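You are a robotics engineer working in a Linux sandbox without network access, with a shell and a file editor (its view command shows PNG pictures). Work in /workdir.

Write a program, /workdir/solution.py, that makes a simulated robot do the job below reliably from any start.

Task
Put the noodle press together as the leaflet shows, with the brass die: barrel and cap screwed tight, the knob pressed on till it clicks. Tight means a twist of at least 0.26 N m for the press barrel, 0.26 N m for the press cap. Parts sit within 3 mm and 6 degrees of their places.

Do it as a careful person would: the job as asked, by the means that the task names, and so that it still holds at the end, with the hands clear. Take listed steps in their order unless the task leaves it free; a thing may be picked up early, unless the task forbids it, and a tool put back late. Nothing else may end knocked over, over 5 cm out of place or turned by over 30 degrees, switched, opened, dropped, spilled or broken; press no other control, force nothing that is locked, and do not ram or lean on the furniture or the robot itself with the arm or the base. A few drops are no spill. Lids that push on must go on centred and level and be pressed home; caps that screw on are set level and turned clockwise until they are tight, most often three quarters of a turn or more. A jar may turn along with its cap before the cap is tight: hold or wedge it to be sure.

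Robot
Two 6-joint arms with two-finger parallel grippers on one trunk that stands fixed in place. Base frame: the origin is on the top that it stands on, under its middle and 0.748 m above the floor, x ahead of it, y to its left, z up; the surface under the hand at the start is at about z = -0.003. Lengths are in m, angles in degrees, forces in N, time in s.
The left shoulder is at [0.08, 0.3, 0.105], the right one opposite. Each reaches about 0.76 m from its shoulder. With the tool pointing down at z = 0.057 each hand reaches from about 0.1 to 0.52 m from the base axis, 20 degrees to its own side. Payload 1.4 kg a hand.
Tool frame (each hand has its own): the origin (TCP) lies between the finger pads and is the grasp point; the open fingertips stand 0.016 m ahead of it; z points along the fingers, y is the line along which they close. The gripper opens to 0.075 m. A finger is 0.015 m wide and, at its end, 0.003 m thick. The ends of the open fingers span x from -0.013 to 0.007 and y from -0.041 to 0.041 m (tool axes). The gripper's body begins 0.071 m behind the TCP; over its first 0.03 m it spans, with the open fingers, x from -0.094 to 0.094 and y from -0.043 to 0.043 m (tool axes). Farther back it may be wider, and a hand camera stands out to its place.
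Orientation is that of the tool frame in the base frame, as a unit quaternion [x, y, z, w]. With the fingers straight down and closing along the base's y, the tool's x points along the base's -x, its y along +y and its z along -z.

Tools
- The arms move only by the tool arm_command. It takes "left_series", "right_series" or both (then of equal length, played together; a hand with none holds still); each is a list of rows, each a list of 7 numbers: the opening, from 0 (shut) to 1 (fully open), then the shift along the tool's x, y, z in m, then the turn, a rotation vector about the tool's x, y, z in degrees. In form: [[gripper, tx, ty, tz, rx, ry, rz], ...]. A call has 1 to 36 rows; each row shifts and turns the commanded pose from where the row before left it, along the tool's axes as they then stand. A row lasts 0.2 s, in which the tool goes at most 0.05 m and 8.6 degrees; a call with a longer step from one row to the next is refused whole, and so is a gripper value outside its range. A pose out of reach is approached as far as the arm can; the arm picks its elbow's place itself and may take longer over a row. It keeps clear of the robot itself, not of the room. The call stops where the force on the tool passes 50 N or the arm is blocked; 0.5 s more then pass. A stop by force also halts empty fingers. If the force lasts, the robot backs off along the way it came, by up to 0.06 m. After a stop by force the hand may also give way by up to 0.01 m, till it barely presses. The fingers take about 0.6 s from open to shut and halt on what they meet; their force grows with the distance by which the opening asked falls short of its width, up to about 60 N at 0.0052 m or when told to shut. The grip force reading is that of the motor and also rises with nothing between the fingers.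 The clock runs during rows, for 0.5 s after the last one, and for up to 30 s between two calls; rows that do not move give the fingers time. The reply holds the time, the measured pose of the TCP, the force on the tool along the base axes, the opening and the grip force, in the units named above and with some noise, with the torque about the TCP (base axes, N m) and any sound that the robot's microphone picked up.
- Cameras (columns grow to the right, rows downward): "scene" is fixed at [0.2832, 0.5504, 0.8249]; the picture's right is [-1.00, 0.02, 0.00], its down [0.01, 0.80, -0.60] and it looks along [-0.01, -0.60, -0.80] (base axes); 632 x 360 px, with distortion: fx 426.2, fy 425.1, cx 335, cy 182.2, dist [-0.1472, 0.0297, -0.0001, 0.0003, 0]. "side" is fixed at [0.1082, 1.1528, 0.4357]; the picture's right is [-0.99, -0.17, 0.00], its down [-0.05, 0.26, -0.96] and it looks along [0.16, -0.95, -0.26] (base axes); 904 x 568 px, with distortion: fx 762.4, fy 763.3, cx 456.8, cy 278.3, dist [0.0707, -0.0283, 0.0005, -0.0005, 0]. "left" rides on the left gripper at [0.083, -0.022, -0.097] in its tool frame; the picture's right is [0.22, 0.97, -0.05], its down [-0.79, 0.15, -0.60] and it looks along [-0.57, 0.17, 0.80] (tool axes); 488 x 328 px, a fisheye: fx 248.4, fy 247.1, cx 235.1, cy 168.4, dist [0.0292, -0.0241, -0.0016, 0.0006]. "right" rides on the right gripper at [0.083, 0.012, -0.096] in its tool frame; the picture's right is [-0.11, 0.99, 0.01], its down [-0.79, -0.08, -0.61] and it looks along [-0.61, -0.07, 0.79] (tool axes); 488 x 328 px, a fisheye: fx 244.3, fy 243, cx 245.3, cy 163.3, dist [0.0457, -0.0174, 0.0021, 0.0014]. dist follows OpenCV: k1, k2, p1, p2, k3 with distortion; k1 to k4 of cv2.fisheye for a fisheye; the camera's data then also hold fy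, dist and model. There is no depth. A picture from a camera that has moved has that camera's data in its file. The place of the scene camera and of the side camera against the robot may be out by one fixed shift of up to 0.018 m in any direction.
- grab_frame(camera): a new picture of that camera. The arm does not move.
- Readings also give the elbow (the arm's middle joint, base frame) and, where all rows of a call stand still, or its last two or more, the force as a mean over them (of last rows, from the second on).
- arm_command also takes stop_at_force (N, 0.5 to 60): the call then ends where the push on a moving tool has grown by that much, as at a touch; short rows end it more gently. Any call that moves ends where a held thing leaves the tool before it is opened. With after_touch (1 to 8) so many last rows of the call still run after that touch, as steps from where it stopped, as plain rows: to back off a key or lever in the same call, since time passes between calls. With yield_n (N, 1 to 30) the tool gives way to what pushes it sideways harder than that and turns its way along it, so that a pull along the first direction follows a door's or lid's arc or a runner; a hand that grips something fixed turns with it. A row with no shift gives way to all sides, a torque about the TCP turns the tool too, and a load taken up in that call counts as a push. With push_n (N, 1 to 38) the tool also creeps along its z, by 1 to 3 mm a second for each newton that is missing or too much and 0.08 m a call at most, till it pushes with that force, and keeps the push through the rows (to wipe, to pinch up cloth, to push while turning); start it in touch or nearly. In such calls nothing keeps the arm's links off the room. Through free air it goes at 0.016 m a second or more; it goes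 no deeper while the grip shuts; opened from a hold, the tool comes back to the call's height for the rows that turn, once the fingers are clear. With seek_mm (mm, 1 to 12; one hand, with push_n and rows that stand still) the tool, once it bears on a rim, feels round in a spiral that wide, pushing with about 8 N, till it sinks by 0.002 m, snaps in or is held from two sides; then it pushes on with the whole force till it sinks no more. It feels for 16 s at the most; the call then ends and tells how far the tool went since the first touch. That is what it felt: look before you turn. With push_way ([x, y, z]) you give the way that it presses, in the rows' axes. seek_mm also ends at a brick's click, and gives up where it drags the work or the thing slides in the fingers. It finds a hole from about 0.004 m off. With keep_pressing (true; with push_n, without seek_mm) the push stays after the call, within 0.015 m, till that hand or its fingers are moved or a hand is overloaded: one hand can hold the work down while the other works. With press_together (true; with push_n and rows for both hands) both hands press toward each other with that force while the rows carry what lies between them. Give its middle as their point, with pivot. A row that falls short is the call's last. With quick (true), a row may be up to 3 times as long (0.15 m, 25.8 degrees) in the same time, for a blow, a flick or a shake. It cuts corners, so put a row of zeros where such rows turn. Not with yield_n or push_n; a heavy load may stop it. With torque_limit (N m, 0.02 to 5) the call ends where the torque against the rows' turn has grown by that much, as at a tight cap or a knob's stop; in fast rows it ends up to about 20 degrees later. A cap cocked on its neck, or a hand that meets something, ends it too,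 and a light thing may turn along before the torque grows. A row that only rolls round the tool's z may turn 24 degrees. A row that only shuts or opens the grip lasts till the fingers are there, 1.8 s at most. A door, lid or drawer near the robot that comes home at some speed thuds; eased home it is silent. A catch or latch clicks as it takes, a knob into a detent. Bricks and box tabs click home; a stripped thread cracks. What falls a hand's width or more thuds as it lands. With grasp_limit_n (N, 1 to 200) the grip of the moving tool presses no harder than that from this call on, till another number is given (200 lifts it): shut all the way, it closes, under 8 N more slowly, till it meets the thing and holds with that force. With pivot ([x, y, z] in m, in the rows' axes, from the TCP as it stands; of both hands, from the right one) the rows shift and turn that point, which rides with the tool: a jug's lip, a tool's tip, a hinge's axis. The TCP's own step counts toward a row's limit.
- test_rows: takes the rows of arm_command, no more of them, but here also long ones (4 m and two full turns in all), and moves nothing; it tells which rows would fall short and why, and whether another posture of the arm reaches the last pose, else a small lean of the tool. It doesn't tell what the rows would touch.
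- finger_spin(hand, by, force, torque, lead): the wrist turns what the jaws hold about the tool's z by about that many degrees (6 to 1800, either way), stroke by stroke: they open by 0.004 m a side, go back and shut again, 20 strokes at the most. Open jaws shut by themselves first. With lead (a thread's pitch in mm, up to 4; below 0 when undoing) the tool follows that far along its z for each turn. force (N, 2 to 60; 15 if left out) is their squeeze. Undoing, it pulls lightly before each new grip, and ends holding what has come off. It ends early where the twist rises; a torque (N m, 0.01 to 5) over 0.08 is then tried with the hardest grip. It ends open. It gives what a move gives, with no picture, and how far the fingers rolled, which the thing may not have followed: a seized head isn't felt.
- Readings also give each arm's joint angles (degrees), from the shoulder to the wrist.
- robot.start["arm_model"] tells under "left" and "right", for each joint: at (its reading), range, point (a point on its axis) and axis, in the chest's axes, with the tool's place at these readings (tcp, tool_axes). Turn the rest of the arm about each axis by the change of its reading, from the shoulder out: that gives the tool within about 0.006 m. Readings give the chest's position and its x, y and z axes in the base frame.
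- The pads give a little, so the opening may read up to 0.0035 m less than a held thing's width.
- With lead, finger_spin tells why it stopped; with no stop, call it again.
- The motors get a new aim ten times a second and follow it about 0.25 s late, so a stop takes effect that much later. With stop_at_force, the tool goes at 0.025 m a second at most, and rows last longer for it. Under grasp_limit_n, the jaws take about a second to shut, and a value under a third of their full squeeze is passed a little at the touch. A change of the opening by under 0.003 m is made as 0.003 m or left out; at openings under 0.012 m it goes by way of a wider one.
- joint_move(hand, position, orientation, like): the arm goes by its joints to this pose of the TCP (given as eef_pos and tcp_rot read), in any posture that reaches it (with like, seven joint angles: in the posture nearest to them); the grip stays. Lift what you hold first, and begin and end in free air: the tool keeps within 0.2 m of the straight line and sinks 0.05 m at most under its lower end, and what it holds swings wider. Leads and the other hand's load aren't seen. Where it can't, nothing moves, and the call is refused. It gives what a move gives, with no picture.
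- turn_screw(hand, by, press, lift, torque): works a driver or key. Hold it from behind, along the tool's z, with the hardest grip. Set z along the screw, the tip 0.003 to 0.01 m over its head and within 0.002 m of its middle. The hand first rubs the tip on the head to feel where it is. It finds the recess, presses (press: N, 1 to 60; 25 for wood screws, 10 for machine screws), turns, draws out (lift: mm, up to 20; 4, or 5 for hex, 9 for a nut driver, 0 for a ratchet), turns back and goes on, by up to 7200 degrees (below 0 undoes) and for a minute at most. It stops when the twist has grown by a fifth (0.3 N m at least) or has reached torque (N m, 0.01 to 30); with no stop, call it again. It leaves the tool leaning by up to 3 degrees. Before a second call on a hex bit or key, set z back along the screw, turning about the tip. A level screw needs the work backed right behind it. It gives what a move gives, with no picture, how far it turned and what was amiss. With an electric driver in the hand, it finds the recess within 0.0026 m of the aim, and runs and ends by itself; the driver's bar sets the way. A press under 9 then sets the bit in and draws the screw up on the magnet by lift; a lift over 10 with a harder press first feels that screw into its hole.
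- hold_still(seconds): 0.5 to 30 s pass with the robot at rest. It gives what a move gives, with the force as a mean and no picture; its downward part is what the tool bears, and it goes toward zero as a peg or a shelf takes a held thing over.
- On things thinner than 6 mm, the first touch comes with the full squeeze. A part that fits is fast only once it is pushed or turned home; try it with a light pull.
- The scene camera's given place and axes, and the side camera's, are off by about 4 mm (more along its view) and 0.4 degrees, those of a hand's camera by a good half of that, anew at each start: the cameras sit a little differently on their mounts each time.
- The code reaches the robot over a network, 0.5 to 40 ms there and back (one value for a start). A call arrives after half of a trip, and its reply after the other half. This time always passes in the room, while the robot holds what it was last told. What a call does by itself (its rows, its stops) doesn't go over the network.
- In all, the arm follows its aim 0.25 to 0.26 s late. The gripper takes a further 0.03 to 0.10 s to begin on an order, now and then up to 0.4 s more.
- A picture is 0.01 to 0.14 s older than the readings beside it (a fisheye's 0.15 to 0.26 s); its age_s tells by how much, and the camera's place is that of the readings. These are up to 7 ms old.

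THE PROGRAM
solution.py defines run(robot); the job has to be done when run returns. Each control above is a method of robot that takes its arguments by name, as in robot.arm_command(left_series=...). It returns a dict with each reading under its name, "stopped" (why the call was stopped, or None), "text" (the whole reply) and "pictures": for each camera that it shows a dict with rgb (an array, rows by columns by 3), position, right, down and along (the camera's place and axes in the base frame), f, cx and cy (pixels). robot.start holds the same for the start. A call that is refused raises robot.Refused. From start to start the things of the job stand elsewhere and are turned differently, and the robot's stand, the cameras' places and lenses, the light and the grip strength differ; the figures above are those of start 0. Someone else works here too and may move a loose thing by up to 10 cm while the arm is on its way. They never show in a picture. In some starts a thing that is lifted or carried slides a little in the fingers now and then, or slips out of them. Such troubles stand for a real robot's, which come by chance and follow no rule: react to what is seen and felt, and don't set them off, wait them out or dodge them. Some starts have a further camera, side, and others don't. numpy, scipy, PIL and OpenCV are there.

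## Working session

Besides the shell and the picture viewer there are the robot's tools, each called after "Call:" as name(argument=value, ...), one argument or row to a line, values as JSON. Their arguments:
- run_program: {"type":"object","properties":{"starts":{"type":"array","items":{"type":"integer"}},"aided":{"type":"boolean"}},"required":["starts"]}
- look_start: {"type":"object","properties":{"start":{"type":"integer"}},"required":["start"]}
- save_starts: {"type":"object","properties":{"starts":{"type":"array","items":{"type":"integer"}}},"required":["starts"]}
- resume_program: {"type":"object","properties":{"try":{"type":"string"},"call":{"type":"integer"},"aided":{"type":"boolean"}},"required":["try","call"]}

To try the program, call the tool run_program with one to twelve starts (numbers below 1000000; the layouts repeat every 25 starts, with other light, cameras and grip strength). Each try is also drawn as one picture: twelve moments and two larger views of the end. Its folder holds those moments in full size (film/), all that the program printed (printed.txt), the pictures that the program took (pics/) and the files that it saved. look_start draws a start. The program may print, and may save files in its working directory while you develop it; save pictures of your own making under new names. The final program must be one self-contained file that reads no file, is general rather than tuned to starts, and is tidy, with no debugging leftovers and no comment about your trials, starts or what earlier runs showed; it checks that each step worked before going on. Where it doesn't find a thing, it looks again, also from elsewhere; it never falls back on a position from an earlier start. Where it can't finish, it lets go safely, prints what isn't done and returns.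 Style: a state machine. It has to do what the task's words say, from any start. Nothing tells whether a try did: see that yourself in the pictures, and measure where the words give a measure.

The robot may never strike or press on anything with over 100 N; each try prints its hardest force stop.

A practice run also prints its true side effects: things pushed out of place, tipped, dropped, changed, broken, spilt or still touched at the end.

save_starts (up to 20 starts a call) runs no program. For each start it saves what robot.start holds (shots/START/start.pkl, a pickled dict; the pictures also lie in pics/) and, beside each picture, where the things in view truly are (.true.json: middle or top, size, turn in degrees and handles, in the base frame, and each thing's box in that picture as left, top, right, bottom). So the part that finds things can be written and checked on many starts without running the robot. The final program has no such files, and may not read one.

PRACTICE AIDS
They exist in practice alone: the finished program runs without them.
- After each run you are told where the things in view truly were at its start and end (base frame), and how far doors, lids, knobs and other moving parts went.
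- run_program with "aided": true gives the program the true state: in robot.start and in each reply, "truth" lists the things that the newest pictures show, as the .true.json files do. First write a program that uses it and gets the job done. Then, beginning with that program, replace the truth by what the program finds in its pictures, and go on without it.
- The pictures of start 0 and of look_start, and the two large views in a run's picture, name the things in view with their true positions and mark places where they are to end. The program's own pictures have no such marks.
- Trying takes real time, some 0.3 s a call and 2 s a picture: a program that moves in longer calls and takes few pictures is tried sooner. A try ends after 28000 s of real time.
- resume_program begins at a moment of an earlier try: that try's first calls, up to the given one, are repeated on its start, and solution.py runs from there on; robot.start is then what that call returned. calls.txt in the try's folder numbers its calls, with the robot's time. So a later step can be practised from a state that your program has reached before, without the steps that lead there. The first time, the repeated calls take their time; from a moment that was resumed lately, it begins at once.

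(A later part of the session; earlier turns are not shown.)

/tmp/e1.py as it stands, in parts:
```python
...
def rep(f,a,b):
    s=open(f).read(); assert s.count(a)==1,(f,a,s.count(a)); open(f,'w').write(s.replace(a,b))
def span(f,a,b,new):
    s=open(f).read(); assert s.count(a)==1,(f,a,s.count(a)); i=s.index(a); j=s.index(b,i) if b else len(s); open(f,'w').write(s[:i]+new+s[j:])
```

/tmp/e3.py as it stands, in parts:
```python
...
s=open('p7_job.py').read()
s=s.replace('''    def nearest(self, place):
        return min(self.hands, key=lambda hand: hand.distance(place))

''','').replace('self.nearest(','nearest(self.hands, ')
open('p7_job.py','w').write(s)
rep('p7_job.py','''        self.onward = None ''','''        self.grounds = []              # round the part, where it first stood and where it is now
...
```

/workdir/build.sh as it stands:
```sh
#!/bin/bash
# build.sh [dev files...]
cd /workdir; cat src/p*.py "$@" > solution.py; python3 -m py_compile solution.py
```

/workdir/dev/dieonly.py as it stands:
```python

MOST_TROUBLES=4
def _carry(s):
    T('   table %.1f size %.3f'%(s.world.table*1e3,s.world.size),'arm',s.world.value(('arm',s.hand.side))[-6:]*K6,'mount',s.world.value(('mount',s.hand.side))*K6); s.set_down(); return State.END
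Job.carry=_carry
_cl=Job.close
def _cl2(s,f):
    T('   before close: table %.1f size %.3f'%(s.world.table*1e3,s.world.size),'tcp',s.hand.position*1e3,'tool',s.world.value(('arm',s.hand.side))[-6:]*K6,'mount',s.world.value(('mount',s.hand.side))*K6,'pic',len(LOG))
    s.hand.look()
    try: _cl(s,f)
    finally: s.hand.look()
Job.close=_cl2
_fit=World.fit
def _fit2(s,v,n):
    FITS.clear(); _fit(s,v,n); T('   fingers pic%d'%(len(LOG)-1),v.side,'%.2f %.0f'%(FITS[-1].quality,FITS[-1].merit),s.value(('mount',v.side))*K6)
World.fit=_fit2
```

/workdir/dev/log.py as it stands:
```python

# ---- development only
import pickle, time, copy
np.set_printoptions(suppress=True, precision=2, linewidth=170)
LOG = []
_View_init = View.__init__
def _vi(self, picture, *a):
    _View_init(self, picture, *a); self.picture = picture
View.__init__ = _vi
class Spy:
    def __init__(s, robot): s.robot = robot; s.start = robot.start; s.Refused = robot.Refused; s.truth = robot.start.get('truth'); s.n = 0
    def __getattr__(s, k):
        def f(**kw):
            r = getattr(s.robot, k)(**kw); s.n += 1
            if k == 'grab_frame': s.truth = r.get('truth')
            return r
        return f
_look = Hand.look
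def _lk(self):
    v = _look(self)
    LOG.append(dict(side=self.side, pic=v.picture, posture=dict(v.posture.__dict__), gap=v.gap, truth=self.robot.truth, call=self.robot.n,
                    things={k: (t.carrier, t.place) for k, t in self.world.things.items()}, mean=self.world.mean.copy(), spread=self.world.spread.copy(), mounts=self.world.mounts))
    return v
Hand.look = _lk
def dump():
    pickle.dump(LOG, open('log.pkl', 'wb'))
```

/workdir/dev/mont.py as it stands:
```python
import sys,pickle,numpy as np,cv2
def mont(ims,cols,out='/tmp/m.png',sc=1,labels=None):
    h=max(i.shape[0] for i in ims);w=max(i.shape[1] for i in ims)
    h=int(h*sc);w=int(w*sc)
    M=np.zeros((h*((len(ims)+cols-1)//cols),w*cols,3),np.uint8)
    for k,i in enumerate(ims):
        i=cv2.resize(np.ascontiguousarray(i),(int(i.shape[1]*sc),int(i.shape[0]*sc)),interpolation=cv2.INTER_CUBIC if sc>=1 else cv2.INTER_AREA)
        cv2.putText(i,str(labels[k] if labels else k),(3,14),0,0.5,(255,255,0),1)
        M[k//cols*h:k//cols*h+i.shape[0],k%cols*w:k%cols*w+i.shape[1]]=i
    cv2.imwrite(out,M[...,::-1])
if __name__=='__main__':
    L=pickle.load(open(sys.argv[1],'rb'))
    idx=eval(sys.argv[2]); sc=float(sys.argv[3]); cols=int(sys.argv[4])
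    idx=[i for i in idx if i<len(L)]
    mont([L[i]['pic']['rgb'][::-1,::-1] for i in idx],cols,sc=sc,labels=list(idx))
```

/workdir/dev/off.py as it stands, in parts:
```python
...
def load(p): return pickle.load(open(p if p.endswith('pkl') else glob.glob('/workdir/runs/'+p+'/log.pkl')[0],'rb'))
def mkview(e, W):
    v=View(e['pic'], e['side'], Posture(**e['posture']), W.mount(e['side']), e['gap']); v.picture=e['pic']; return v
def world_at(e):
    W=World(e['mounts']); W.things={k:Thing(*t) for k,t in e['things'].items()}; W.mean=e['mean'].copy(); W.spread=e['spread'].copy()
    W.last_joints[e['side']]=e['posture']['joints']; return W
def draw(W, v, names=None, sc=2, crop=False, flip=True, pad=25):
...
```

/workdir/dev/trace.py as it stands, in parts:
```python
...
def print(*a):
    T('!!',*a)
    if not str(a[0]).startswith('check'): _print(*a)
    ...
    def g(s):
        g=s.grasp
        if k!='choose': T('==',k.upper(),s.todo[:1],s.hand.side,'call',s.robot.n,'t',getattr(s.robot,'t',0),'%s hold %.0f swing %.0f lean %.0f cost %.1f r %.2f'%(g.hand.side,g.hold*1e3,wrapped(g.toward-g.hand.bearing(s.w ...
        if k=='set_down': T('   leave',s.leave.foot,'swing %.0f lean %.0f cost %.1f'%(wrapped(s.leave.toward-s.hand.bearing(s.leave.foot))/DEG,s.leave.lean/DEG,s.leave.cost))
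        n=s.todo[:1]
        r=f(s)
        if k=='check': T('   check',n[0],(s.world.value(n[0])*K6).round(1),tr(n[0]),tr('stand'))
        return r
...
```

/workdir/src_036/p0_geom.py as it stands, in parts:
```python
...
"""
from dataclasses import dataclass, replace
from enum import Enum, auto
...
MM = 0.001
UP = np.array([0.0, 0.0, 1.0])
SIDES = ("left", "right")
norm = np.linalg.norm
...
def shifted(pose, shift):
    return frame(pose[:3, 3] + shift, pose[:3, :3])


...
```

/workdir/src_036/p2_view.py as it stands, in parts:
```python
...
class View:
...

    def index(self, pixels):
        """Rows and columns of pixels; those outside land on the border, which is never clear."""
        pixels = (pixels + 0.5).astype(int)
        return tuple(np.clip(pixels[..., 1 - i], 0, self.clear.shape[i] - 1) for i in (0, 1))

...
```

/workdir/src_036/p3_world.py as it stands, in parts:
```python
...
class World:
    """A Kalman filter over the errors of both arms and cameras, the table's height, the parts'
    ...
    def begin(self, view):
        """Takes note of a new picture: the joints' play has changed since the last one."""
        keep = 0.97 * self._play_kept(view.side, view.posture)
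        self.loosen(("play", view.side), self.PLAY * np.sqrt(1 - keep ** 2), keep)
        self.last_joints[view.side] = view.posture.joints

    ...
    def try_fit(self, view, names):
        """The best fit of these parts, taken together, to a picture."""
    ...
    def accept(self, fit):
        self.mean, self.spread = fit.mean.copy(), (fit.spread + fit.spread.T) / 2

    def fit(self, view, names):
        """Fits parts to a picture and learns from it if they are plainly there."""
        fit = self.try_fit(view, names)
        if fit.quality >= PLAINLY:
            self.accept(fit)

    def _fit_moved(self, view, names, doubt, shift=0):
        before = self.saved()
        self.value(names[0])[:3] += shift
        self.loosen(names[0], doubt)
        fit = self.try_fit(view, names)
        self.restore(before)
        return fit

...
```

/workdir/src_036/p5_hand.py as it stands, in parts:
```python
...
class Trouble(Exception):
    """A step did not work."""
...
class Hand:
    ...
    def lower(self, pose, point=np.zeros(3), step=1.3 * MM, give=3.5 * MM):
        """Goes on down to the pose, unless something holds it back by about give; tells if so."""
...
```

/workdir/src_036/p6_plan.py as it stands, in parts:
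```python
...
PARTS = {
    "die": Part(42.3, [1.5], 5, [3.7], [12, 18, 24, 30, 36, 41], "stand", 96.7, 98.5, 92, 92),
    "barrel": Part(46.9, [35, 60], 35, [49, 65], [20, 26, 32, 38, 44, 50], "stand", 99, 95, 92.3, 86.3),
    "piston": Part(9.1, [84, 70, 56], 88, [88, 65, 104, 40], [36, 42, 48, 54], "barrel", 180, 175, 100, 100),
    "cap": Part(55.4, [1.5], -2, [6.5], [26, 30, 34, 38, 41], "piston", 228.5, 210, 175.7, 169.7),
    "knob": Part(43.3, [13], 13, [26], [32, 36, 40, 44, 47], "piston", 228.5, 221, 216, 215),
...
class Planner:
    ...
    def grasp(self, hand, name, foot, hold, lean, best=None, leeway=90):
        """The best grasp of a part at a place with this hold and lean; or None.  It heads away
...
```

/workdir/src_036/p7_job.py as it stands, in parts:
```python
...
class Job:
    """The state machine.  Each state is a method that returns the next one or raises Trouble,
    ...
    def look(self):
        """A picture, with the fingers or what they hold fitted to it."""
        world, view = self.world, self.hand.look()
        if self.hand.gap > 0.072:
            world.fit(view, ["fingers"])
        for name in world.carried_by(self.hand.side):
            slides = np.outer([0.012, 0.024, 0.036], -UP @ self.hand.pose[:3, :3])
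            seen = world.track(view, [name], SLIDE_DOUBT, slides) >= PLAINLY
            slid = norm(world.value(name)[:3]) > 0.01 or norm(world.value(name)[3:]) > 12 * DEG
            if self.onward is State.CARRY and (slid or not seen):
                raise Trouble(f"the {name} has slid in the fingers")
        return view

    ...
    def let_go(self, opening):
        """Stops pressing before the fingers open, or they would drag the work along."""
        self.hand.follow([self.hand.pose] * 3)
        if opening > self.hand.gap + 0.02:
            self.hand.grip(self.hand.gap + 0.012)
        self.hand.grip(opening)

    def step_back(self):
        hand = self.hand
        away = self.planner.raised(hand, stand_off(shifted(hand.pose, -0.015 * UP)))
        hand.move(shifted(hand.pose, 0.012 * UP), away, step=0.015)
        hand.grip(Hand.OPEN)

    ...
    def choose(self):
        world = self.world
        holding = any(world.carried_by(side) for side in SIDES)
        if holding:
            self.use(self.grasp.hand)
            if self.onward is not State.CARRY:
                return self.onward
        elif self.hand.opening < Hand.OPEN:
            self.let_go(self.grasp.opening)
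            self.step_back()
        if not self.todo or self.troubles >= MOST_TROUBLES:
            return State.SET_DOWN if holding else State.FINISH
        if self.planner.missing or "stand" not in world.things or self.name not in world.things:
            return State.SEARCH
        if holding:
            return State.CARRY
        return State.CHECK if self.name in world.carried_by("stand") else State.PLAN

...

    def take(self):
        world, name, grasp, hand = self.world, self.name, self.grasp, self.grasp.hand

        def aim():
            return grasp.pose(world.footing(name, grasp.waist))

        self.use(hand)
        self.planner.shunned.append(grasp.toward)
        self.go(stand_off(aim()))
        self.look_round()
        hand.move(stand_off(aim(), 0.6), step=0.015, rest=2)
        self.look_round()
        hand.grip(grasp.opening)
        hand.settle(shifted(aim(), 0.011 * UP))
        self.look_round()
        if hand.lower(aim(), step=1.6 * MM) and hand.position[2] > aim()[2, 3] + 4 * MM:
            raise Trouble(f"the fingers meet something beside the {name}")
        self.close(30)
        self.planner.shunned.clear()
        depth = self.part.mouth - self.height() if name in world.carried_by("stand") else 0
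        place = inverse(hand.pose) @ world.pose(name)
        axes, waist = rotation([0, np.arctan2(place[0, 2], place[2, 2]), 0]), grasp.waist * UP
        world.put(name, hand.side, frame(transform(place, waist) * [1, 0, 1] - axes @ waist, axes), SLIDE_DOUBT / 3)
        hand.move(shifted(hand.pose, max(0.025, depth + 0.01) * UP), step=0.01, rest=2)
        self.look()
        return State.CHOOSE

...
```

```bash
cd /workdir && cp solution_036.py solution.py && grep -vE "gomiss|settle" runs/037_start715/trace.txt | head -52 | cut -c1-230; grep -E "before close|gap|lower|!!" runs/037_start7*/trace.txt | cut -c1-250
```

```text
== SURVEY ['die'] left call 0 t 0.0 
   fingers pic0 left 0.63 54 [ 4.83  0.7  -6.32 -0.14  0.13  0.06]
   fingers pic1 left 0.56 55 [ 4.68  0.52 -5.93 -0.2   0.15  0.09]
   fingers pic2 left 0.55 54 [ 4.7   0.42 -5.71 -0.23  0.12  0.11]
   fingers pic3 left 0.56 54 [ 4.67  0.37 -5.54 -0.24  0.11  0.12]
   fingers pic4 left 0.60 58 [ 4.63  0.33 -5.43 -0.27  0.11  0.13]
   fingers pic5 left 0.57 50 [ 4.62  0.31 -5.41 -0.28  0.12  0.14]
   fingers pic6 left 0.54 54 [ 4.62  0.26 -5.38 -0.29  0.12  0.14]
   fingers pic7 right 1.00 103 [-1.09 -1.38 -0.89  0.06  0.01  0.08]
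   fingers pic8 right 0.98 101 [-1.14 -1.35 -0.86  0.08  0.04  0.11]
   fingers pic9 right 0.97 96 [-1.17 -1.36 -0.84  0.09  0.06  0.1 ]
   fingers pic10 right 0.93 91 [-1.2  -1.35 -0.83  0.09  0.07  0.1 ]
   fingers pic11 right 0.99 100 [-1.23 -1.32 -0.84  0.1   0.08  0.1 ]
   fingers pic12 right 0.98 102 [-1.24 -1.35 -0.84  0.09  0.08  0.1 ]
   fingers pic13 right 0.99 101 [-1.25 -1.33 -0.85  0.1   0.09  0.09]
   find stand True 14 last pic 13 (array([294. , 381.7,  -0.2]), 0) ([0.304, 0.377, 0.037], 0)
   find barrel True 14 last pic 13 (array([237.1, 668.2,   3.4]), 0) ([0.253, 0.663, 0.039], 0)
   find piston True 14 last pic 13 (array([336.7, 155.9,   0.6]), 0) ([0.342, 0.15, 0.057], 0)
   find cap True 14 last pic 13 (array([173.5,  -6. ,   0.7]), 0) ([0.177, -0.008, 0.005], 0)
   find knob True 14 last pic 13 (array([177.1,  97.8,   0.6]), 0) ([0.182, 0.095, 0.013], 0)
   find die True 14 last pic 13 (array([101.5, 610.3,   0.5]), 0) ([0.117, 0.608, -0.002], 0)
== PLAN ['die'] right call 31 t 38.4 
   fingers pic14 left 0.54 50 [ 4.61  0.3  -5.35 -0.28  0.12  0.13]
   pic14 die 0.89/1.0/55 0.90/1.0/56 [-0.6  0.3  0.1  0.  -0.  -0. ] at [100.9 610.6   0.6] ([0.117, 0.608], [-0.005, 0.002], -108.0, 0) 
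   pic14 barrel 0.89/0.8/89 0.88/0.8/90 [-0.3  0.9  0.  -0.   0.  -0. ] at [236.9 668.6   0.6] ([0.253, 0.663], [-0.005, 0.084], -7.0, 0) 
== TAKE ['die'] left call 34 t 62.7 left hold 2 swing 0 lean 12 cost 0.0 r 0.31
   fingers pic15 left 0.51 43 [ 4.63  0.27 -5.33 -0.31  0.1   0.11]
   pic15 die 0.92/1.0/87 0.92/1.0/90 [-0.1 -1.5  2.9  0.   0.   0. ] at [101.3 608.8   3.5] ([0.117, 0.608], [-0.005, 0.002], -108.0, 0) 
   fingers pic16 left 0.44 36 [ 4.62  0.29 -5.33 -0.3   0.1   0.12]
   pic16 die 0.95/1.0/103 0.95/1.0/105 [-0.2  0.1  1.   0.   0.  -0. ] at [101.1 609.    4.4] ([0.117, 0.608], [-0.005, 0.002], -108.0, 0) 
   pic17 die 0.84/1.0/91 0.84/1.0/92 [0.  0.2 0.7 0.  0.  0. ] at [101.2 609.2   5.1] ([0.117, 0.608], [-0.005, 0.002], -108.0, 0) 
   pic17 barrel 0.95/0.8/101 0.95/0.8/102 [-0.3 -0.8 -1.4 -0.   0.  -0. ] at [236.1 667.3   3.6] ([0.253, 0.663], [-0.005, 0.084], -7.0, 0) 
   lower False [-200.1  236.5    4.3    0.    -0. ] miss [ 0.1  0.2 -0.2  0.1  0.2  0.1] [-0.8 -0.9  0.9]
   before close: table -0.1 size 0.958 tcp [100.92 604.76  23.76] tool [-5.69 -0.5   2.65  0.05  0.22 -0.01] mount [ 4.62  0.31 -5.33 -0.29  0.1   0.12] pic 18
   gap 0.0 size 0.958
!! TAKE: the fingers have missed the die
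   STOP stopped in row 1 (left hand): the force on the tool passed its limit at 50 N (the readings are from after the stop); the commanded pose is now the measured one at [0.1  0.61 0.02]
!! CHOOSE: stopped in row 1 (left hand): the force on the tool passed its limit at 50 N (the readings are from after the stop); the commanded pose is now the measured one
== PLAN ['die'] left call 64 t 92.5 
   fingers pic20 left 0.50 47 [ 4.63  0.28 -5.31 -0.31  0.1   0.11]
   pic20 die 0.84/1.0/43 0.85/1.0/49 [ 0.  -0.3 -0.  -0.   0.  -0. ] at [101.5 608.    4. ] ([0.108, 0.598], [-0.005, 0.002], -98.0, 0) 
== TAKE ['die'] left call 66 t 95.9 left hold 2 swing -30 lean 12 cost 1.0 r 0.31
   fingers pic21 left 0.57 51 [ 4.57  0.11 -5.31 -0.4   0.12  0.1 ]
   pic21 die 0.90/1.0/72 0.94/1.0/88 [-5.  -7.6  0.1  0.  -0.  -0. ] at [ 96.5 600.3   4.1] ([0.108, 0.598], [-0.005, 0.002], -98.0, 0) 
   fingers pic22 left 0.56 49 [ 4.64  0.03 -5.23 -0.43  0.08  0.1 ]
   pic22 die 0.91/1.0/94 0.89/1.0/95 [-0.7 -1.4  0.   0.  -0.  -0. ] at [ 95.8 598.9   4.1] ([0.108, 0.598], [-0.005, 0.002], -98.0, 0) 
   pic23 die 0.84/1.0/95 0.84/1.0/95 [-0.1  0.1  0.1  0.  -0.  -0. ] at [ 95.7 599.    4.2] ([0.108, 0.598], [-0.005, 0.002], -98.0, 0) 
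   lower False [-207.   226.6    4.3   -0.    -0. ] miss [-0.1  0.2 -0.3  0.  -0.  -0.1] [-0.7  0.3  2.4]
   before close: table 0.1 size 0.960 tcp [ 93.62 595.99  24.01] tool [-8.63  1.49  3.68 -0.08  0.   -0.03] mount [ 4.66  0.05 -5.22 -0.42  0.07  0.1 ] pic 24
   gap 0.0 size 0.960
!! TAKE: the fingers have missed the die
== PLAN ['die'] left call 94 t 124.9 
runs/037_start709/trace.txt:   lower False [-44.9 251.5   3.9  -0.   -0. ] miss [-0.2  0.1 -0.2  0.1  0.2  0. ] [ 0.3 -0.3  2.9]
runs/037_start709/trace.txt:   before close: table 4.7 size 1.018 tcp [376.74 485.47  28.37] tool [-1.29  3.87  3.53 -0.1   0.18 -0.03] mount [-0.26  1.46 -1.57 -0.04  0.16  0.12] pic 18
runs/037_start709/trace.txt:!! TAKE: stopped in row 3 (left hand): the held thing left the tool; the commanded pose is now the measured one
runs/037_start709/trace.txt:   lower False [-45.  254.3   3.8  -0.   -0. ] miss [-0.5 -0.2 -0.2 -0.  -0.1  0.2] [-1.7 -0.7  2.6]
runs/037_start709/trace.txt:   before close: table 6.3 size 1.018 tcp [376.44 485.76  29.14] tool [-1.05  6.18  0.45 -0.4   0.39 -0.05] mount [-0.37  1.45 -1.65 -0.05  0.2   0.13] pic 24
runs/037_start709/trace.txt:   gap 0.0 size 1.018
runs/037_start709/trace.txt:!! TAKE: the fingers have missed the die
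runs/037_start709/trace.txt:   lower False [-24.2 270.4   3.9  -0.   -0. ] miss [ 0.7  0.1 -0.4 -0.1 -0.   0.1] [-0.5  0.1  1.7]
runs/037_start709/trace.txt:   before close: table 6.0 size 1.018 tcp [394.31 507.98  29.21] tool [-2.22  4.23  0.93 -0.28  0.25 -0.03] mount [-0.38  1.43 -1.65 -0.06  0.2   0.12] pic 30
runs/037_start709/trace.txt:   gap 42.6 size 1.018
runs/037_start709/trace.txt:   lower True [-25.5 266.7   4.6   0.3   0.3] miss [ -0.9  -0.4 -10.    0.3  -0.3   0.2] [-0.5  1.5  7.3]
runs/037_start709/trace.txt:!! Not done: die, barrel, piston, cap, knob.
runs/037_start715/trace.txt:   lower False [-200.1  236.5    4.3    0.    -0. ] miss [ 0.1  0.2 -0.2  0.1  0.2  0.1] [-0.8 -0.9  0.9]
runs/037_start715/trace.txt:   before close: table -0.1 size 0.958 tcp [100.92 604.76  23.76] tool [-5.69 -0.5   2.65  0.05  0.22 -0.01] mount [ 4.62  0.31 -5.33 -0.29  0.1   0.12] pic 18
runs/037_start715/trace.txt:   gap 0.0 size 0.958
runs/037_start715/trace.txt:!! TAKE: the fingers have missed the die
runs/037_start715/trace.txt:!! CHOOSE: stopped in row 1 (left hand): the force on the tool passed its limit at 50 N (the readings are from after the stop); the commanded pose is now the measured one
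runs/037_start715/trace.txt:   lower False [-207.   226.6    4.3   -0.    -0. ] miss [-0.1  0.2 -0.3  0.  -0.  -0.1] [-0.7  0.3  2.4]
runs/037_start715/trace.txt:   before close: table 0.1 size 0.960 tcp [ 93.62 595.99  24.01] tool [-8.63  1.49  3.68 -0.08  0.   -0.03] mount [ 4.66  0.05 -5.22 -0.42  0.07  0.1 ] pic 24
runs/037_start715/trace.txt:   gap 0.0 size 0.960
runs/037_start715/trace.txt:!! TAKE: the fingers have missed the die
runs/037_start715/trace.txt:   lower False [-216.9  219.     4.    -0.    -0. ] miss [-0.2 -1.   0.1  0.4 -0.4  0.5] [-0.6  0.7  2.3]
runs/037_start715/trace.txt:   before close: table 0.5 size 0.957 tcp [ 88.46 588.62  23.78] tool [-7.18  0.71  4.51 -0.06  0.29 -0.02] mount [ 4.64  0.12 -5.22 -0.38  0.08  0.11] pic 30
runs/037_start715/trace.txt:   gap 0.0 size 0.957
runs/037_start715/trace.txt:!! TAKE: the fingers have missed the die
runs/037_start715/trace.txt:!! Not done: die, barrel, piston, cap, knob.
```

```bash
cd /workdir/dev && cat > t26.py <<'E'
from off import *
K6=np.array([1e3,1e3,1e3,57.3,57.3,57.3])
ims=[]
for run in ('037_start715','037_start709'):
    L=load(run); print(run)
    for i,e in enumerate(L[:23]):
        if e['side']!='left' or e['gap']<.072: continue
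        W=World(e['mounts']); v=mkview(e,W); W.begin(v); f=W.try_fit(v,['fingers'])
        print(i,'%.2f %.0f'%(f.quality,f.merit),f.mean[W.slot['mount','left']]*K6)
    for i in (1,18,19):
        e=L[i]; W=world_at(e); v=mkview(e,W); v.picture=dict(rgb=np.uint8(255*(np.asarray(e['pic']['rgb'])/255.)**.6))
        ims.append(draw(W,v,['fingers','die'],sc=2)[20:500,200:720])
cv2.imwrite('/tmp/m.png',np.vstack([np.hstack(ims[:3]),np.hstack(ims[3:])])[...,::-1])
E
python3 t26.py
```

```text
037_start715
0 0.63 54 [ 4.83  0.7  -6.32 -0.14  0.13  0.06]
1 1.00 102 [ 1.61 -1.27  5.2   0.04  0.05 -0.04]
2 1.00 102 [ 1.64 -1.21  5.22  0.08  0.05 -0.02]
3 0.99 99 [ 1.64 -1.2   5.2   0.07  0.04 -0.04]
4 0.96 93 [ 1.65 -1.15  5.08  0.08  0.04 -0.02]
5 0.93 87 [ 1.62 -1.15  5.23  0.09  0.05 -0.07]
6 0.99 99 [ 1.49 -1.13  5.1   0.05  0.1   0.02]
14 0.98 96 [ 1.59 -1.1   5.18  0.05  0.06  0.01]
15 0.90 83 [ 1.54 -1.01  4.95  0.    0.06 -0.05]
16 0.86 78 [ 1.59 -0.93  5.    0.06  0.04 -0.12]
20 0.93 90 [ 1.59 -1.    5.08  0.05  0.05 -0.08]
21 0.95 89 [ 1.63 -1.08  5.02 -0.04  0.05 -0.02]
22 0.95 88 [ 1.59 -1.06  4.95 -0.04  0.06 -0.02]
037_start709
0 0.64 60 [ 0.18  1.38 -0.77 -0.04  0.07  0.1 ]
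1 0.62 56 [-0.66  2.26 -5.05 -0.03  0.02 -0.02]
2 0.97 94 [1.33 0.1  5.04 0.   0.12 0.22]
3 0.99 96 [ 1.36  0.09  5.03 -0.04  0.11  0.2 ]
4 0.59 56 [-0.33  1.76 -3.3  -0.05  0.01  0.04]
5 0.99 96 [ 1.37  0.12  5.03 -0.04  0.12  0.2 ]
6 0.62 59 [-0.39  2.1  -3.54 -0.01  0.03  0.01]
14 0.60 58 [-0.35  1.83 -3.34 -0.07  0.04  0.07]
15 0.58 48 [-0.84 -2.04 12.5   0.06  0.01  0.01]
16 0.67 58 [ 4.1   1.69 -2.71 -0.16  0.12  0.07]
20 0.60 57 [ 0.09  1.74 -1.87 -0.    0.01  0.02]
21 0.98 96 [ 1.38  0.2   4.75 -0.04  0.11  0.21]
22 0.64 58 [-0.14  1.23 -1.95 -0.11  0.08  0.17]
```

View /tmp/m.png

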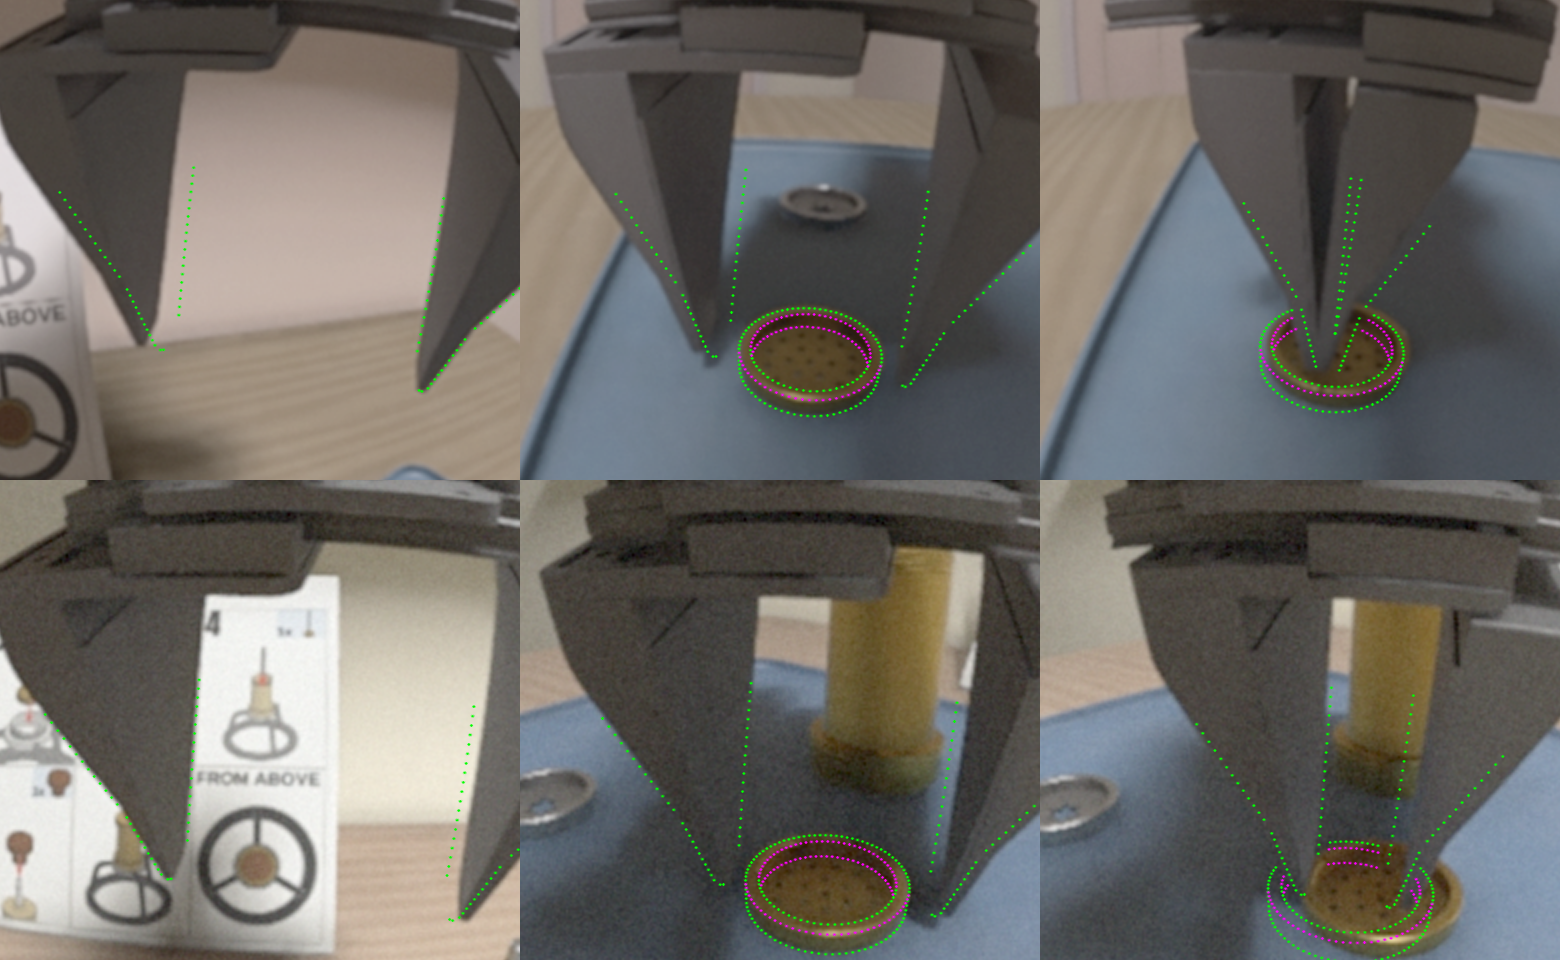

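```bash
cd /workdir && grep -n "\.fit(" src/*.py; cat > /tmp/e2.py <<'E'
exec(open('/tmp/e1.py').read())
rep('p0_geom.py','from dataclasses import','from copy import copy\nfrom dataclasses import')
rep('p2_view.py','''    def index(self, pixels):''','''    def with_gripper(self):
        """The same picture, in which the gripper's own edges count as well."""
        view = copy(self)
        view.clear, view._edge_maps = np.ones_like(self.clear), {}
        return view

    def index(self, pixels):''')
span('p3_world.py','    def fit(self, view, names):','    def _fit_moved','''    def fit_fingers(self, view):
        """Learns how a camera sits on its hand, but only where both fingers fit the picture."""
        fit = self.try_fit(view.with_gripper(), ["fingers"])
        if fit.quality > 0.8:
            self.accept(fit)

''')
rep('p7_job.py','world.fit(view, ["fingers"])','world.fit_fingers(view)')
rep('p7_job.py','''            self.let_go(self.grasp.opening)
            self.step_back()
''','''            if self.hand.gap > MM:
                self.let_go(self.grasp.opening)
            self.step_back()
''')
rep('p7_job.py','''    def take(self):
''','''    def take(self):
        """After each miss the fingers go a little deeper."""
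''')
rep('p7_job.py','''        self.planner.shunned.append(grasp.toward)
''','''        deeper = 2 * MM * min(len(self.planner.shunned), 3)
        self.planner.shunned.append(grasp.toward)
''')
rep('p7_job.py','if hand.lower(aim(), step=1.6 * MM) and','if hand.lower(shifted(aim(), -deeper * UP), step=1.6 * MM) and')
E
python3 /tmp/e2.py && cd dev && cat > t27.py <<'E'
"""fresh finger fits in all survey pictures"""
from off import *
from multiprocessing import Pool
cv2.setNumThreads(1)
def case(run):
    L=load(run); out=[]
    for side in SIDES:
        R=[]
        for e in L[:14]:
            if e['side']!=side or e['gap']<.072: continue
            W=World(e['mounts']); v=mkview(e,W); W.begin(v); f=W.try_fit(v.with_gripper(),['fingers']); sl=W.slot['mount',side]
            R.append([f.quality,*f.mean[sl][:3]*1e3])
        if R: out.append((run.split('/')[-2],side,np.array(R),L[-1]['mean'][sl][:3]*1e3))
    return out
if __name__=='__main__':
    runs=[r for p in ('026','028','030','031','034','037') for r in sorted(glob.glob(f'/workdir/runs/{p}_*/log.pkl'))]
    good,bad,n=[],[],0
    with Pool(2) as p:
        for out in p.imap(case,runs):
            for run,side,R,old in out:
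                best=R[R[:,0].argmax(),1:]; ok=norm(R[:,1:]-best,axis=1)<1; n+=1
                good+=list(R[ok,0]); bad+=list(R[~ok,0])
                if not ok.all() or R[:,0].min()<.8 or norm(old-best)>1: print(run,side,R[:,0],'best',best,'logged',old,flush=True)
    print(n,'hands; good',len(good),np.percentile(good,[0,1,5,50]),'bad',np.round(bad,2))
E
time python3 t27.py
```

```text
src/p7_job.py:93:            world.fit(view, ["fingers"])
028_start2 left [1.   0.95 0.99 0.94 0.98 1.   1.  ] best [-2.04 -2.3  -3.96] logged [ 0.69 -2.61  4.14]
031_start417 left [0.97 0.94 0.87 0.93 0.91 0.98 0.99] best [1.53 1.8  0.83] logged [0.83 1.75 1.18]
034_start602 right [0.95 0.94 0.98 0.99 0.97 0.92 1.  ] best [-1.26 -1.29  2.17] logged [-2.45 -1.17  2.15]
034_start620 right [0.99 0.94 0.87 0.98 0.98 1.   1.  ] best [-1.94 -2.15 -5.33] logged [-0.75  2.82 -6.51]
034_start624 right [0.99 0.96 0.78 0.96 0.93 0.99 1.  ] best [-1.4  -1.03  1.06] logged [-2.01 -0.45  0.93]
037_start709 left [0.91 0.99 0.96 0.99 0.99 0.98 0.98] best [1.35 0.09 4.95] logged [-0.38  1.43 -1.65]
037_start715 left [0.97 1.   1.   0.99 0.96 0.92 0.99] best [ 1.61 -1.29  5.21] logged [ 4.64  0.12 -5.22]
88 hands; good 615 [0.78 0.84 0.9  0.98] bad [0.94]
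real	2m16.768s
user	4m27.390s
sys	0m2.712s
```

```bash
cd /workdir && cat > dev/high.py <<'E'

MOST_TROUBLES=8
PARTS['die'].holds[:]=9*MM
_cl3=Job.close; NN=[0]
def _cl4(s,f):
    _cl3(s,f); NN[0]+=1
    if len(s.planner.shunned)<4 and NN[0]<4:
        PARTS['die'].holds[:]=1.5*MM; raise Trouble('harness: again, from the usual height')
Job.close=_cl4
E
./build.sh dev/log.py dev/trace.py dev/dieonly.py dev/high.py
```

```text
(no output)
```

Call:
run_program(
  starts=[715,709],
  aided=true,
)

```text
start 715: the program crashed; ended at 0 s after 0 calls; force stops 0; side effects: none; picture: runs/038_start715/film.png
truly, at the start (base frame, m): press stand middle [0.304, 0.377, 0.037], turned -81.0 degrees; brass die middle [0.117, 0.608, -0.002], turned -108.0 degrees; press piston middle [0.342, 0.15, 0.057], turned -42.0 degrees; press barrel middle [0.253, 0.663, 0.039], turned -7.0 degrees; press cap middle [0.177, -0.008, 0.005], turned -7.0 degrees; wooden knob middle [0.182, 0.095, 0.013], turned 128.0 degrees; noodle press leaflet middle [0.554, 0.435, 0.123], turned -80.0 degrees; blue tray middle [0.292, 0.049, -0.003], turned -62.0 degrees
truly, at the end (base frame, m): press stand middle [0.304, 0.377, 0.037], turned -81.0 degrees; brass die middle [0.117, 0.608, -0.002], turned -108.0 degrees; press piston middle [0.342, 0.15, 0.057], turned -42.0 degrees; press barrel middle [0.253, 0.663, 0.039], turned -7.0 degrees; press cap middle [0.177, -0.008, 0.005], turned -7.0 degrees; wooden knob middle [0.182, 0.095, 0.013], turned 128.0 degrees; noodle press leaflet middle [0.554, 0.435, 0.123], turned -80.0 degrees; blue tray middle [0.292, 0.049, -0.003], turned -62.0 degrees
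Traceback (most recent call last):
  File "solution.py", line 2102, in <module>
    _fit=World.fit
         ^^^^^^^^^
AttributeError: type object 'World' has no attribute 'fit'

start 709: the program crashed; ended at 0 s after 0 calls; force stops 0; side effects: none; picture: runs/038_start709/film.png
truly, at the start (base frame, m): press stand middle [0.434, 0.226, 0.047], turned -30.0 degrees; brass die middle [0.387, 0.48, 0.005], turned -19.0 degrees; press piston middle [0.401, 0.061, 0.067], turned 101.0 degrees; press barrel middle [0.484, 0.499, 0.049], turned -103.0 degrees; press cap middle [0.274, 0.059, 0.012], turned 19.0 degrees; wooden knob middle [0.337, -0.055, 0.02], turned -137.0 degrees; star die middle [0.379, 0.593, 0.005], turned 166.0 degrees; blue tray middle [0.438, 0.537, 0.003], turned -104.0 degrees; blue tray middle [0.323, -0.018, 0.003], turned -96.0 degrees
truly, at the end (base frame, m): press stand middle [0.434, 0.226, 0.047], turned -30.0 degrees; brass die middle [0.387, 0.48, 0.005], turned -19.0 degrees; press piston middle [0.401, 0.061, 0.067], turned 101.0 degrees; press barrel middle [0.484, 0.499, 0.049], turned -103.0 degrees; press cap middle [0.274, 0.059, 0.012], turned 19.0 degrees; wooden knob middle [0.337, -0.055, 0.02], turned -137.0 degrees; star die middle [0.379, 0.593, 0.005], turned 166.0 degrees; blue tray middle [0.438, 0.537, 0.003], turned -104.0 degrees; blue tray middle [0.323, -0.018, 0.003], turned -96.0 degrees
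Traceback (most recent call last):
  File "solution.py", line 2102, in <module>
    _fit=World.fit
         ^^^^^^^^^
AttributeError: type object 'World' has no attribute 'fit'
```

```bash
cd /workdir && ./build.sh && md5sum solution.py && grep -hE "== TAKE|gap|lower|!!|STOP|   table" runs/038_start7*/trace.txt | cut -c1-170
```

```text
a662167acc46f4530c30c98e53088bbb  solution.py
```

```bash
cd /workdir && sed -i '/^_fit=World.fit/,$d' dev/dieonly.py && ./build.sh dev/log.py dev/trace.py dev/dieonly.py dev/high.py && (cd /tmp && python3 -c "import runpy; runpy.run_path('/workdir/solution.py'); print('loads')")
```

```text
loads
```

Call:
run_program(
  starts=[715,709],
  aided=true,
)

```text
start 715: the program crashed; ended at 4 s after 4 calls; force stops 0; side effects: none; picture: runs/039_start715/film.png
truly, at the start (base frame, m): press stand middle [0.304, 0.377, 0.037], turned -81.0 degrees; brass die middle [0.117, 0.608, -0.002], turned -108.0 degrees; press piston middle [0.342, 0.15, 0.057], turned -42.0 degrees; press barrel middle [0.253, 0.663, 0.039], turned -7.0 degrees; press cap middle [0.177, -0.008, 0.005], turned -7.0 degrees; wooden knob middle [0.182, 0.095, 0.013], turned 128.0 degrees; noodle press leaflet middle [0.554, 0.435, 0.123], turned -80.0 degrees; blue tray middle [0.292, 0.049, -0.003], turned -62.0 degrees
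truly, at the end (base frame, m): press stand middle [0.304, 0.377, 0.037], turned -81.0 degrees; brass die middle [0.117, 0.608, -0.002], turned -108.0 degrees; press piston middle [0.342, 0.15, 0.057], turned -42.0 degrees; press barrel middle [0.253, 0.663, 0.039], turned -7.0 degrees; press cap middle [0.177, -0.008, 0.005], turned -7.0 degrees; wooden knob middle [0.182, 0.095, 0.013], turned 128.0 degrees; noodle press leaflet middle [0.554, 0.435, 0.123], turned -80.0 degrees; blue tray middle [0.292, 0.049, -0.003], turned -62.0 degrees
Traceback (most recent call last):
  File "solution.py", line 2088, in run
    try: j.run()
         ~~~~~^^
  File "solution.py", line 1506, in run
    state = getattr(self, state.name.lower())()
  File "solution.py", line 2020, in g
    r=f(s)
  File "solution.py", line 1721, in survey
    views = self.sweep(SWEEPS[0])
  File "solution.py", line 1610, in sweep
    views += self.views_from([self.post(*post) for post in posts])
             ~~~~~~~~~~~~~~~^^^^^^^^^^^^^^^^^^^^^^^^^^^^^^^^^^^^^^
  File "solution.py", line 1591, in views_from
    views.append(self.look())
                 ~~~~~~~~~^^
  File "solution.py", line 1531, in look
    world.fit_fingers(view)
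    ~~~~~~~~~~~~~~~~~^^^^^^
  File "solution.py", line 647, in fit_fingers
    fit = self.try_fit(view.with_gripper(), ["fingers"])
                       ~~~~~~~~~~~~~~~~~^^
  File "solution.py", line 281, in with_gripper
    view = copy(self)
TypeError: 'module' object is not callable. Did you mean: 'copy.copy(...)'?

start 709: the program crashed; ended at 7 s after 4 calls; force stops 0; side effects: none; picture: runs/039_start709/film.png
truly, at the start (base frame, m): press stand middle [0.434, 0.226, 0.047], turned -30.0 degrees; brass die middle [0.387, 0.48, 0.005], turned -19.0 degrees; press piston middle [0.401, 0.061, 0.067], turned 101.0 degrees; press barrel middle [0.484, 0.499, 0.049], turned -103.0 degrees; press cap middle [0.274, 0.059, 0.012], turned 19.0 degrees; wooden knob middle [0.337, -0.055, 0.02], turned -137.0 degrees; star die middle [0.379, 0.593, 0.005], turned 166.0 degrees; blue tray middle [0.438, 0.537, 0.003], turned -104.0 degrees; blue tray middle [0.323, -0.018, 0.003], turned -96.0 degrees
truly, at the end (base frame, m): press stand middle [0.434, 0.226, 0.047], turned -30.0 degrees; brass die middle [0.387, 0.48, 0.005], turned -19.0 degrees; press piston middle [0.401, 0.061, 0.067], turned 101.0 degrees; press barrel middle [0.484, 0.499, 0.049], turned -103.0 degrees; press cap middle [0.274, 0.059, 0.012], turned 19.0 degrees; wooden knob middle [0.337, -0.055, 0.02], turned -137.0 degrees; blue tray middle [0.438, 0.537, 0.003], turned -104.0 degrees; blue tray middle [0.323, -0.018, 0.003], turned -96.0 degrees; star die middle [0.379, 0.593, 0.005], turned 166.0 degrees; noodle press leaflet middle [0.7, 0.264, 0.13], turned -106.0 degrees
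Traceback (most recent call last):
  File "solution.py", line 2088, in run
    try: j.run()
         ~~~~~^^
  File "solution.py", line 1506, in run
    state = getattr(self, state.name.lower())()
  File "solution.py", line 2020, in g
    r=f(s)
  File "solution.py", line 1721, in survey
    views = self.sweep(SWEEPS[0])
  File "solution.py", line 1610, in sweep
    views += self.views_from([self.post(*post) for post in posts])
             ~~~~~~~~~~~~~~~^^^^^^^^^^^^^^^^^^^^^^^^^^^^^^^^^^^^^^
  File "solution.py", line 1591, in views_from
    views.append(self.look())
                 ~~~~~~~~~^^
  File "solution.py", line 1531, in look
    world.fit_fingers(view)
    ~~~~~~~~~~~~~~~~~^^^^^^
  File "solution.py", line 647, in fit_fingers
    fit = self.try_fit(view.with_gripper(), ["fingers"])
                       ~~~~~~~~~~~~~~~~~^^
  File "solution.py", line 281, in with_gripper
    view = copy(self)
TypeError: 'module' object is not callable. Did you mean: 'copy.copy(...)'?
```

```bash
cd /workdir && ./build.sh && md5sum solution.py && grep -hE "== TAKE|gap|lower|!!|STOP|   table" runs/039_start7*/trace.txt | cut -c1-170
```

```text
a662167acc46f4530c30c98e53088bbb  solution.py
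```

```bash
cd /workdir && sed -i 's/^import pickle, time, copy/import pickle, time/' dev/log.py && grep -n "copy\.\(deep\)\?copy" dev/log.py dev/trace.py; ./build.sh dev/log.py dev/trace.py dev/dieonly.py dev/high.py && (cd /tmp && python3 -c "import runpy; g=runpy.run_path('/workdir/solution.py'); print(g['copy'])")
```

```text
<function copy at 0x7f1899a9e520>
```

Call:
run_program(
  starts=[715,709],
  aided=true,
)

```text
start 715: the program ran to its end; ended at 196 s after 168 calls; force stops 0; side effects: none; picture: runs/040_start715/film.png
truly, at the start (base frame, m): press stand middle [0.304, 0.377, 0.037], turned -81.0 degrees; brass die middle [0.117, 0.608, -0.002], turned -108.0 degrees; press piston middle [0.342, 0.15, 0.057], turned -42.0 degrees; press barrel middle [0.253, 0.663, 0.039], turned -7.0 degrees; press cap middle [0.177, -0.008, 0.005], turned -7.0 degrees; wooden knob middle [0.182, 0.095, 0.013], turned 128.0 degrees; noodle press leaflet middle [0.554, 0.435, 0.123], turned -80.0 degrees; blue tray middle [0.292, 0.049, -0.003], turned -62.0 degrees
truly, at the end (base frame, m): press stand middle [0.304, 0.377, 0.037], turned -81.0 degrees; brass die middle [0.129, 0.611, -0.002], turned -103.0 degrees; press piston middle [0.342, 0.15, 0.057], turned -42.0 degrees; press barrel middle [0.252, 0.664, 0.039], turned -7.0 degrees; press cap middle [0.177, -0.008, 0.005], turned -7.0 degrees; wooden knob middle [0.182, 0.095, 0.013], turned 128.0 degrees; blue tray middle [0.196, 0.688, -0.003], turned -85.0 degrees; star die middle [0.123, 0.722, -0.002], turned -175.0 degrees; noodle press leaflet middle [0.554, 0.435, 0.123], turned -80.0 degrees
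TAKE: the fingers have missed the die
TAKE: harness: again, from the usual height
TAKE: harness: again, from the usual height
Not done: die, barrel, piston, cap, knob.

start 709: the program ran to its end; ended at 227 s after 180 calls; force stops 0; side effects: none; picture: runs/040_start709/film.png
truly, at the start (base frame, m): press stand middle [0.434, 0.226, 0.047], turned -30.0 degrees; brass die middle [0.387, 0.48, 0.005], turned -19.0 degrees; press piston middle [0.401, 0.061, 0.067], turned 101.0 degrees; press barrel middle [0.484, 0.499, 0.049], turned -103.0 degrees; press cap middle [0.274, 0.059, 0.012], turned 19.0 degrees; wooden knob middle [0.337, -0.055, 0.02], turned -137.0 degrees; star die middle [0.379, 0.593, 0.005], turned 166.0 degrees; blue tray middle [0.438, 0.537, 0.003], turned -104.0 degrees; blue tray middle [0.323, -0.018, 0.003], turned -96.0 degrees
truly, at the end (base frame, m): press stand middle [0.434, 0.226, 0.047], turned -30.0 degrees; brass die middle [0.317, 0.499, 0.005], turned -23.0 degrees; press piston middle [0.401, 0.061, 0.067], turned 101.0 degrees; press barrel middle [0.484, 0.499, 0.049], turned -103.0 degrees; press cap middle [0.274, 0.059, 0.012], turned 19.0 degrees; wooden knob middle [0.337, -0.055, 0.02], turned -137.0 degrees; star die middle [0.379, 0.593, 0.005], turned 166.0 degrees; blue tray middle [0.438, 0.537, 0.003], turned -104.0 degrees
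TAKE: the die is not where it was
TAKE: the fingers have missed the die
TAKE: harness: again, from the usual height
TAKE: harness: again, from the usual height
Not done: die, barrel, piston, cap, knob.
```

```bash
cd /workdir && ./build.sh && md5sum solution.py && grep -hE "== TAKE|gap|lower|!!|STOP|   table" runs/040_start7*/trace.txt | cut -c1-170
```

```text
a662167acc46f4530c30c98e53088bbb  solution.py
== TAKE ['die'] left call 34 t 63.4 left hold 9 swing -15 lean 18 cost 1.5 r 0.37
!! TAKE: the die is not where it was
== TAKE ['die'] left call 46 t 87.5 left hold 9 swing -15 lean 12 cost 0.6 r 0.33
   lower False [-118.3  275.2    3.9   -0.    -0. ] miss [ 0.1 -0.4  0.4  0.1  0.1 -0.1] [1.  1.3 1.5]
   gap 0.0 size 1.020
!! TAKE: the fingers have missed the die
== TAKE ['die'] left call 73 t 117.7 left hold 9 swing 15 lean 12 cost 0.7 r 0.32
   lower False [-115.1  268.1    3.8   -0.    -0. ] miss [-0.5 -0.1 -0.4 -0.1 -0.1  0.1] [-0.1  0.5  1.7]
   gap 42.6 size 1.020
!! TAKE: harness: again, from the usual height
== TAKE ['die'] left call 103 t 149.9 left hold 2 swing 45 lean 12 cost 3.4 r 0.32
   lower False [-114.7  268.     3.8   -0.    -0. ] miss [ 0.3  0.5 -2.  -0.1 -0.3  0.3] [-2.2 -1.6  4.5]
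   gap 43.3 size 1.020
!! TAKE: harness: again, from the usual height
== TAKE ['die'] left call 134 t 182.8 left hold 2 swing -45 lean 12 cost 1.5 r 0.32
   lower True [-114.9  268.5    3.8   -0.    -0. ] miss [ 0.2  0.2 -3.3  0.1 -0.  -0.2] [ 2.2  2.1 11.4]
   gap 43.7 size 1.020
   table 5.6 size 1.019 arm [ 0.65  0.3   1.02  0.19  0.3  -0.01] mount [ 0.86  0.16  5.05 -0.04  0.33  0.25]
   lower True [-115.2  269.3    2.5   -0.2    0.2] miss [-0.1 -0.6 -8.7  0.2  0.2 -0.4] [ 2.3  1.8 11.8]
!! Not done: die, barrel, piston, cap, knob.
== TAKE ['die'] left call 34 t 62.3 left hold 9 swing 0 lean 12 cost 0.0 r 0.31
   lower False [-199.3  238.9    4.1    0.    -0. ] miss [ 0.2  0.1 -0.2 -0.1  0.4  0.1] [0.1 0.1 1. ]
   gap 0.6 size 0.958
!! TAKE: the fingers have missed the die
== TAKE ['die'] left call 61 t 90.2 left hold 9 swing -30 lean 12 cost 1.0 r 0.32
   lower False [-180.2  238.4    4.1   -0.    -0. ] miss [ 0.2 -0.4 -1.  -0.2 -0.1 -0.5] [0.6 0.1 0.8]
   gap 39.9 size 0.965
!! TAKE: harness: again, from the usual height
== TAKE ['die'] left call 91 t 122.2 left hold 2 swing 30 lean 12 cost 1.0 r 0.32
   lower True [-186.7  240.1    3.9    0.    -0. ] miss [-0.4 -0.  -2.  -0.1 -0.   0.6] [-1.6 -1.3  7.4]
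   gap 40.7 size 0.961
!! TAKE: harness: again, from the usual height
== TAKE ['die'] left call 122 t 155.8 left hold 2 swing -0 lean 12 cost 5.0 r 0.32
   lower True [-183.2  239.9    3.9    0.    -0. ] miss [-0.2  0.2 -4.1 -0.1  0.   0.4] [0.2 0.5 7.6]
   gap 40.5 size 0.959
   table -2.0 size 0.957 arm [-3.09  1.58  1.02  0.43 -0.04 -0.02] mount [ 1.34 -1.05  5.24  0.07  0.16 -0.04]
   lower True [-183.9  242.9    3.3   -0.    -0.1] miss [ 0.2 -0.1 -9.9 -0.1  0.   0.4] [0.6 0.6 6.9]
!! Not done: die, barrel, piston, cap, knob.
```

```bash
cd /workdir && ./build.sh && md5sum solution.py && tail -3 solution.py && grep -cE "pickle|truth|harness|open\(" solution.py; rm -rf src_041 solution_036.py && cp -r src src_041
```

```text
a662167acc46f4530c30c98e53088bbb  solution.py

def run(robot):
    Job(robot).run()
0
```

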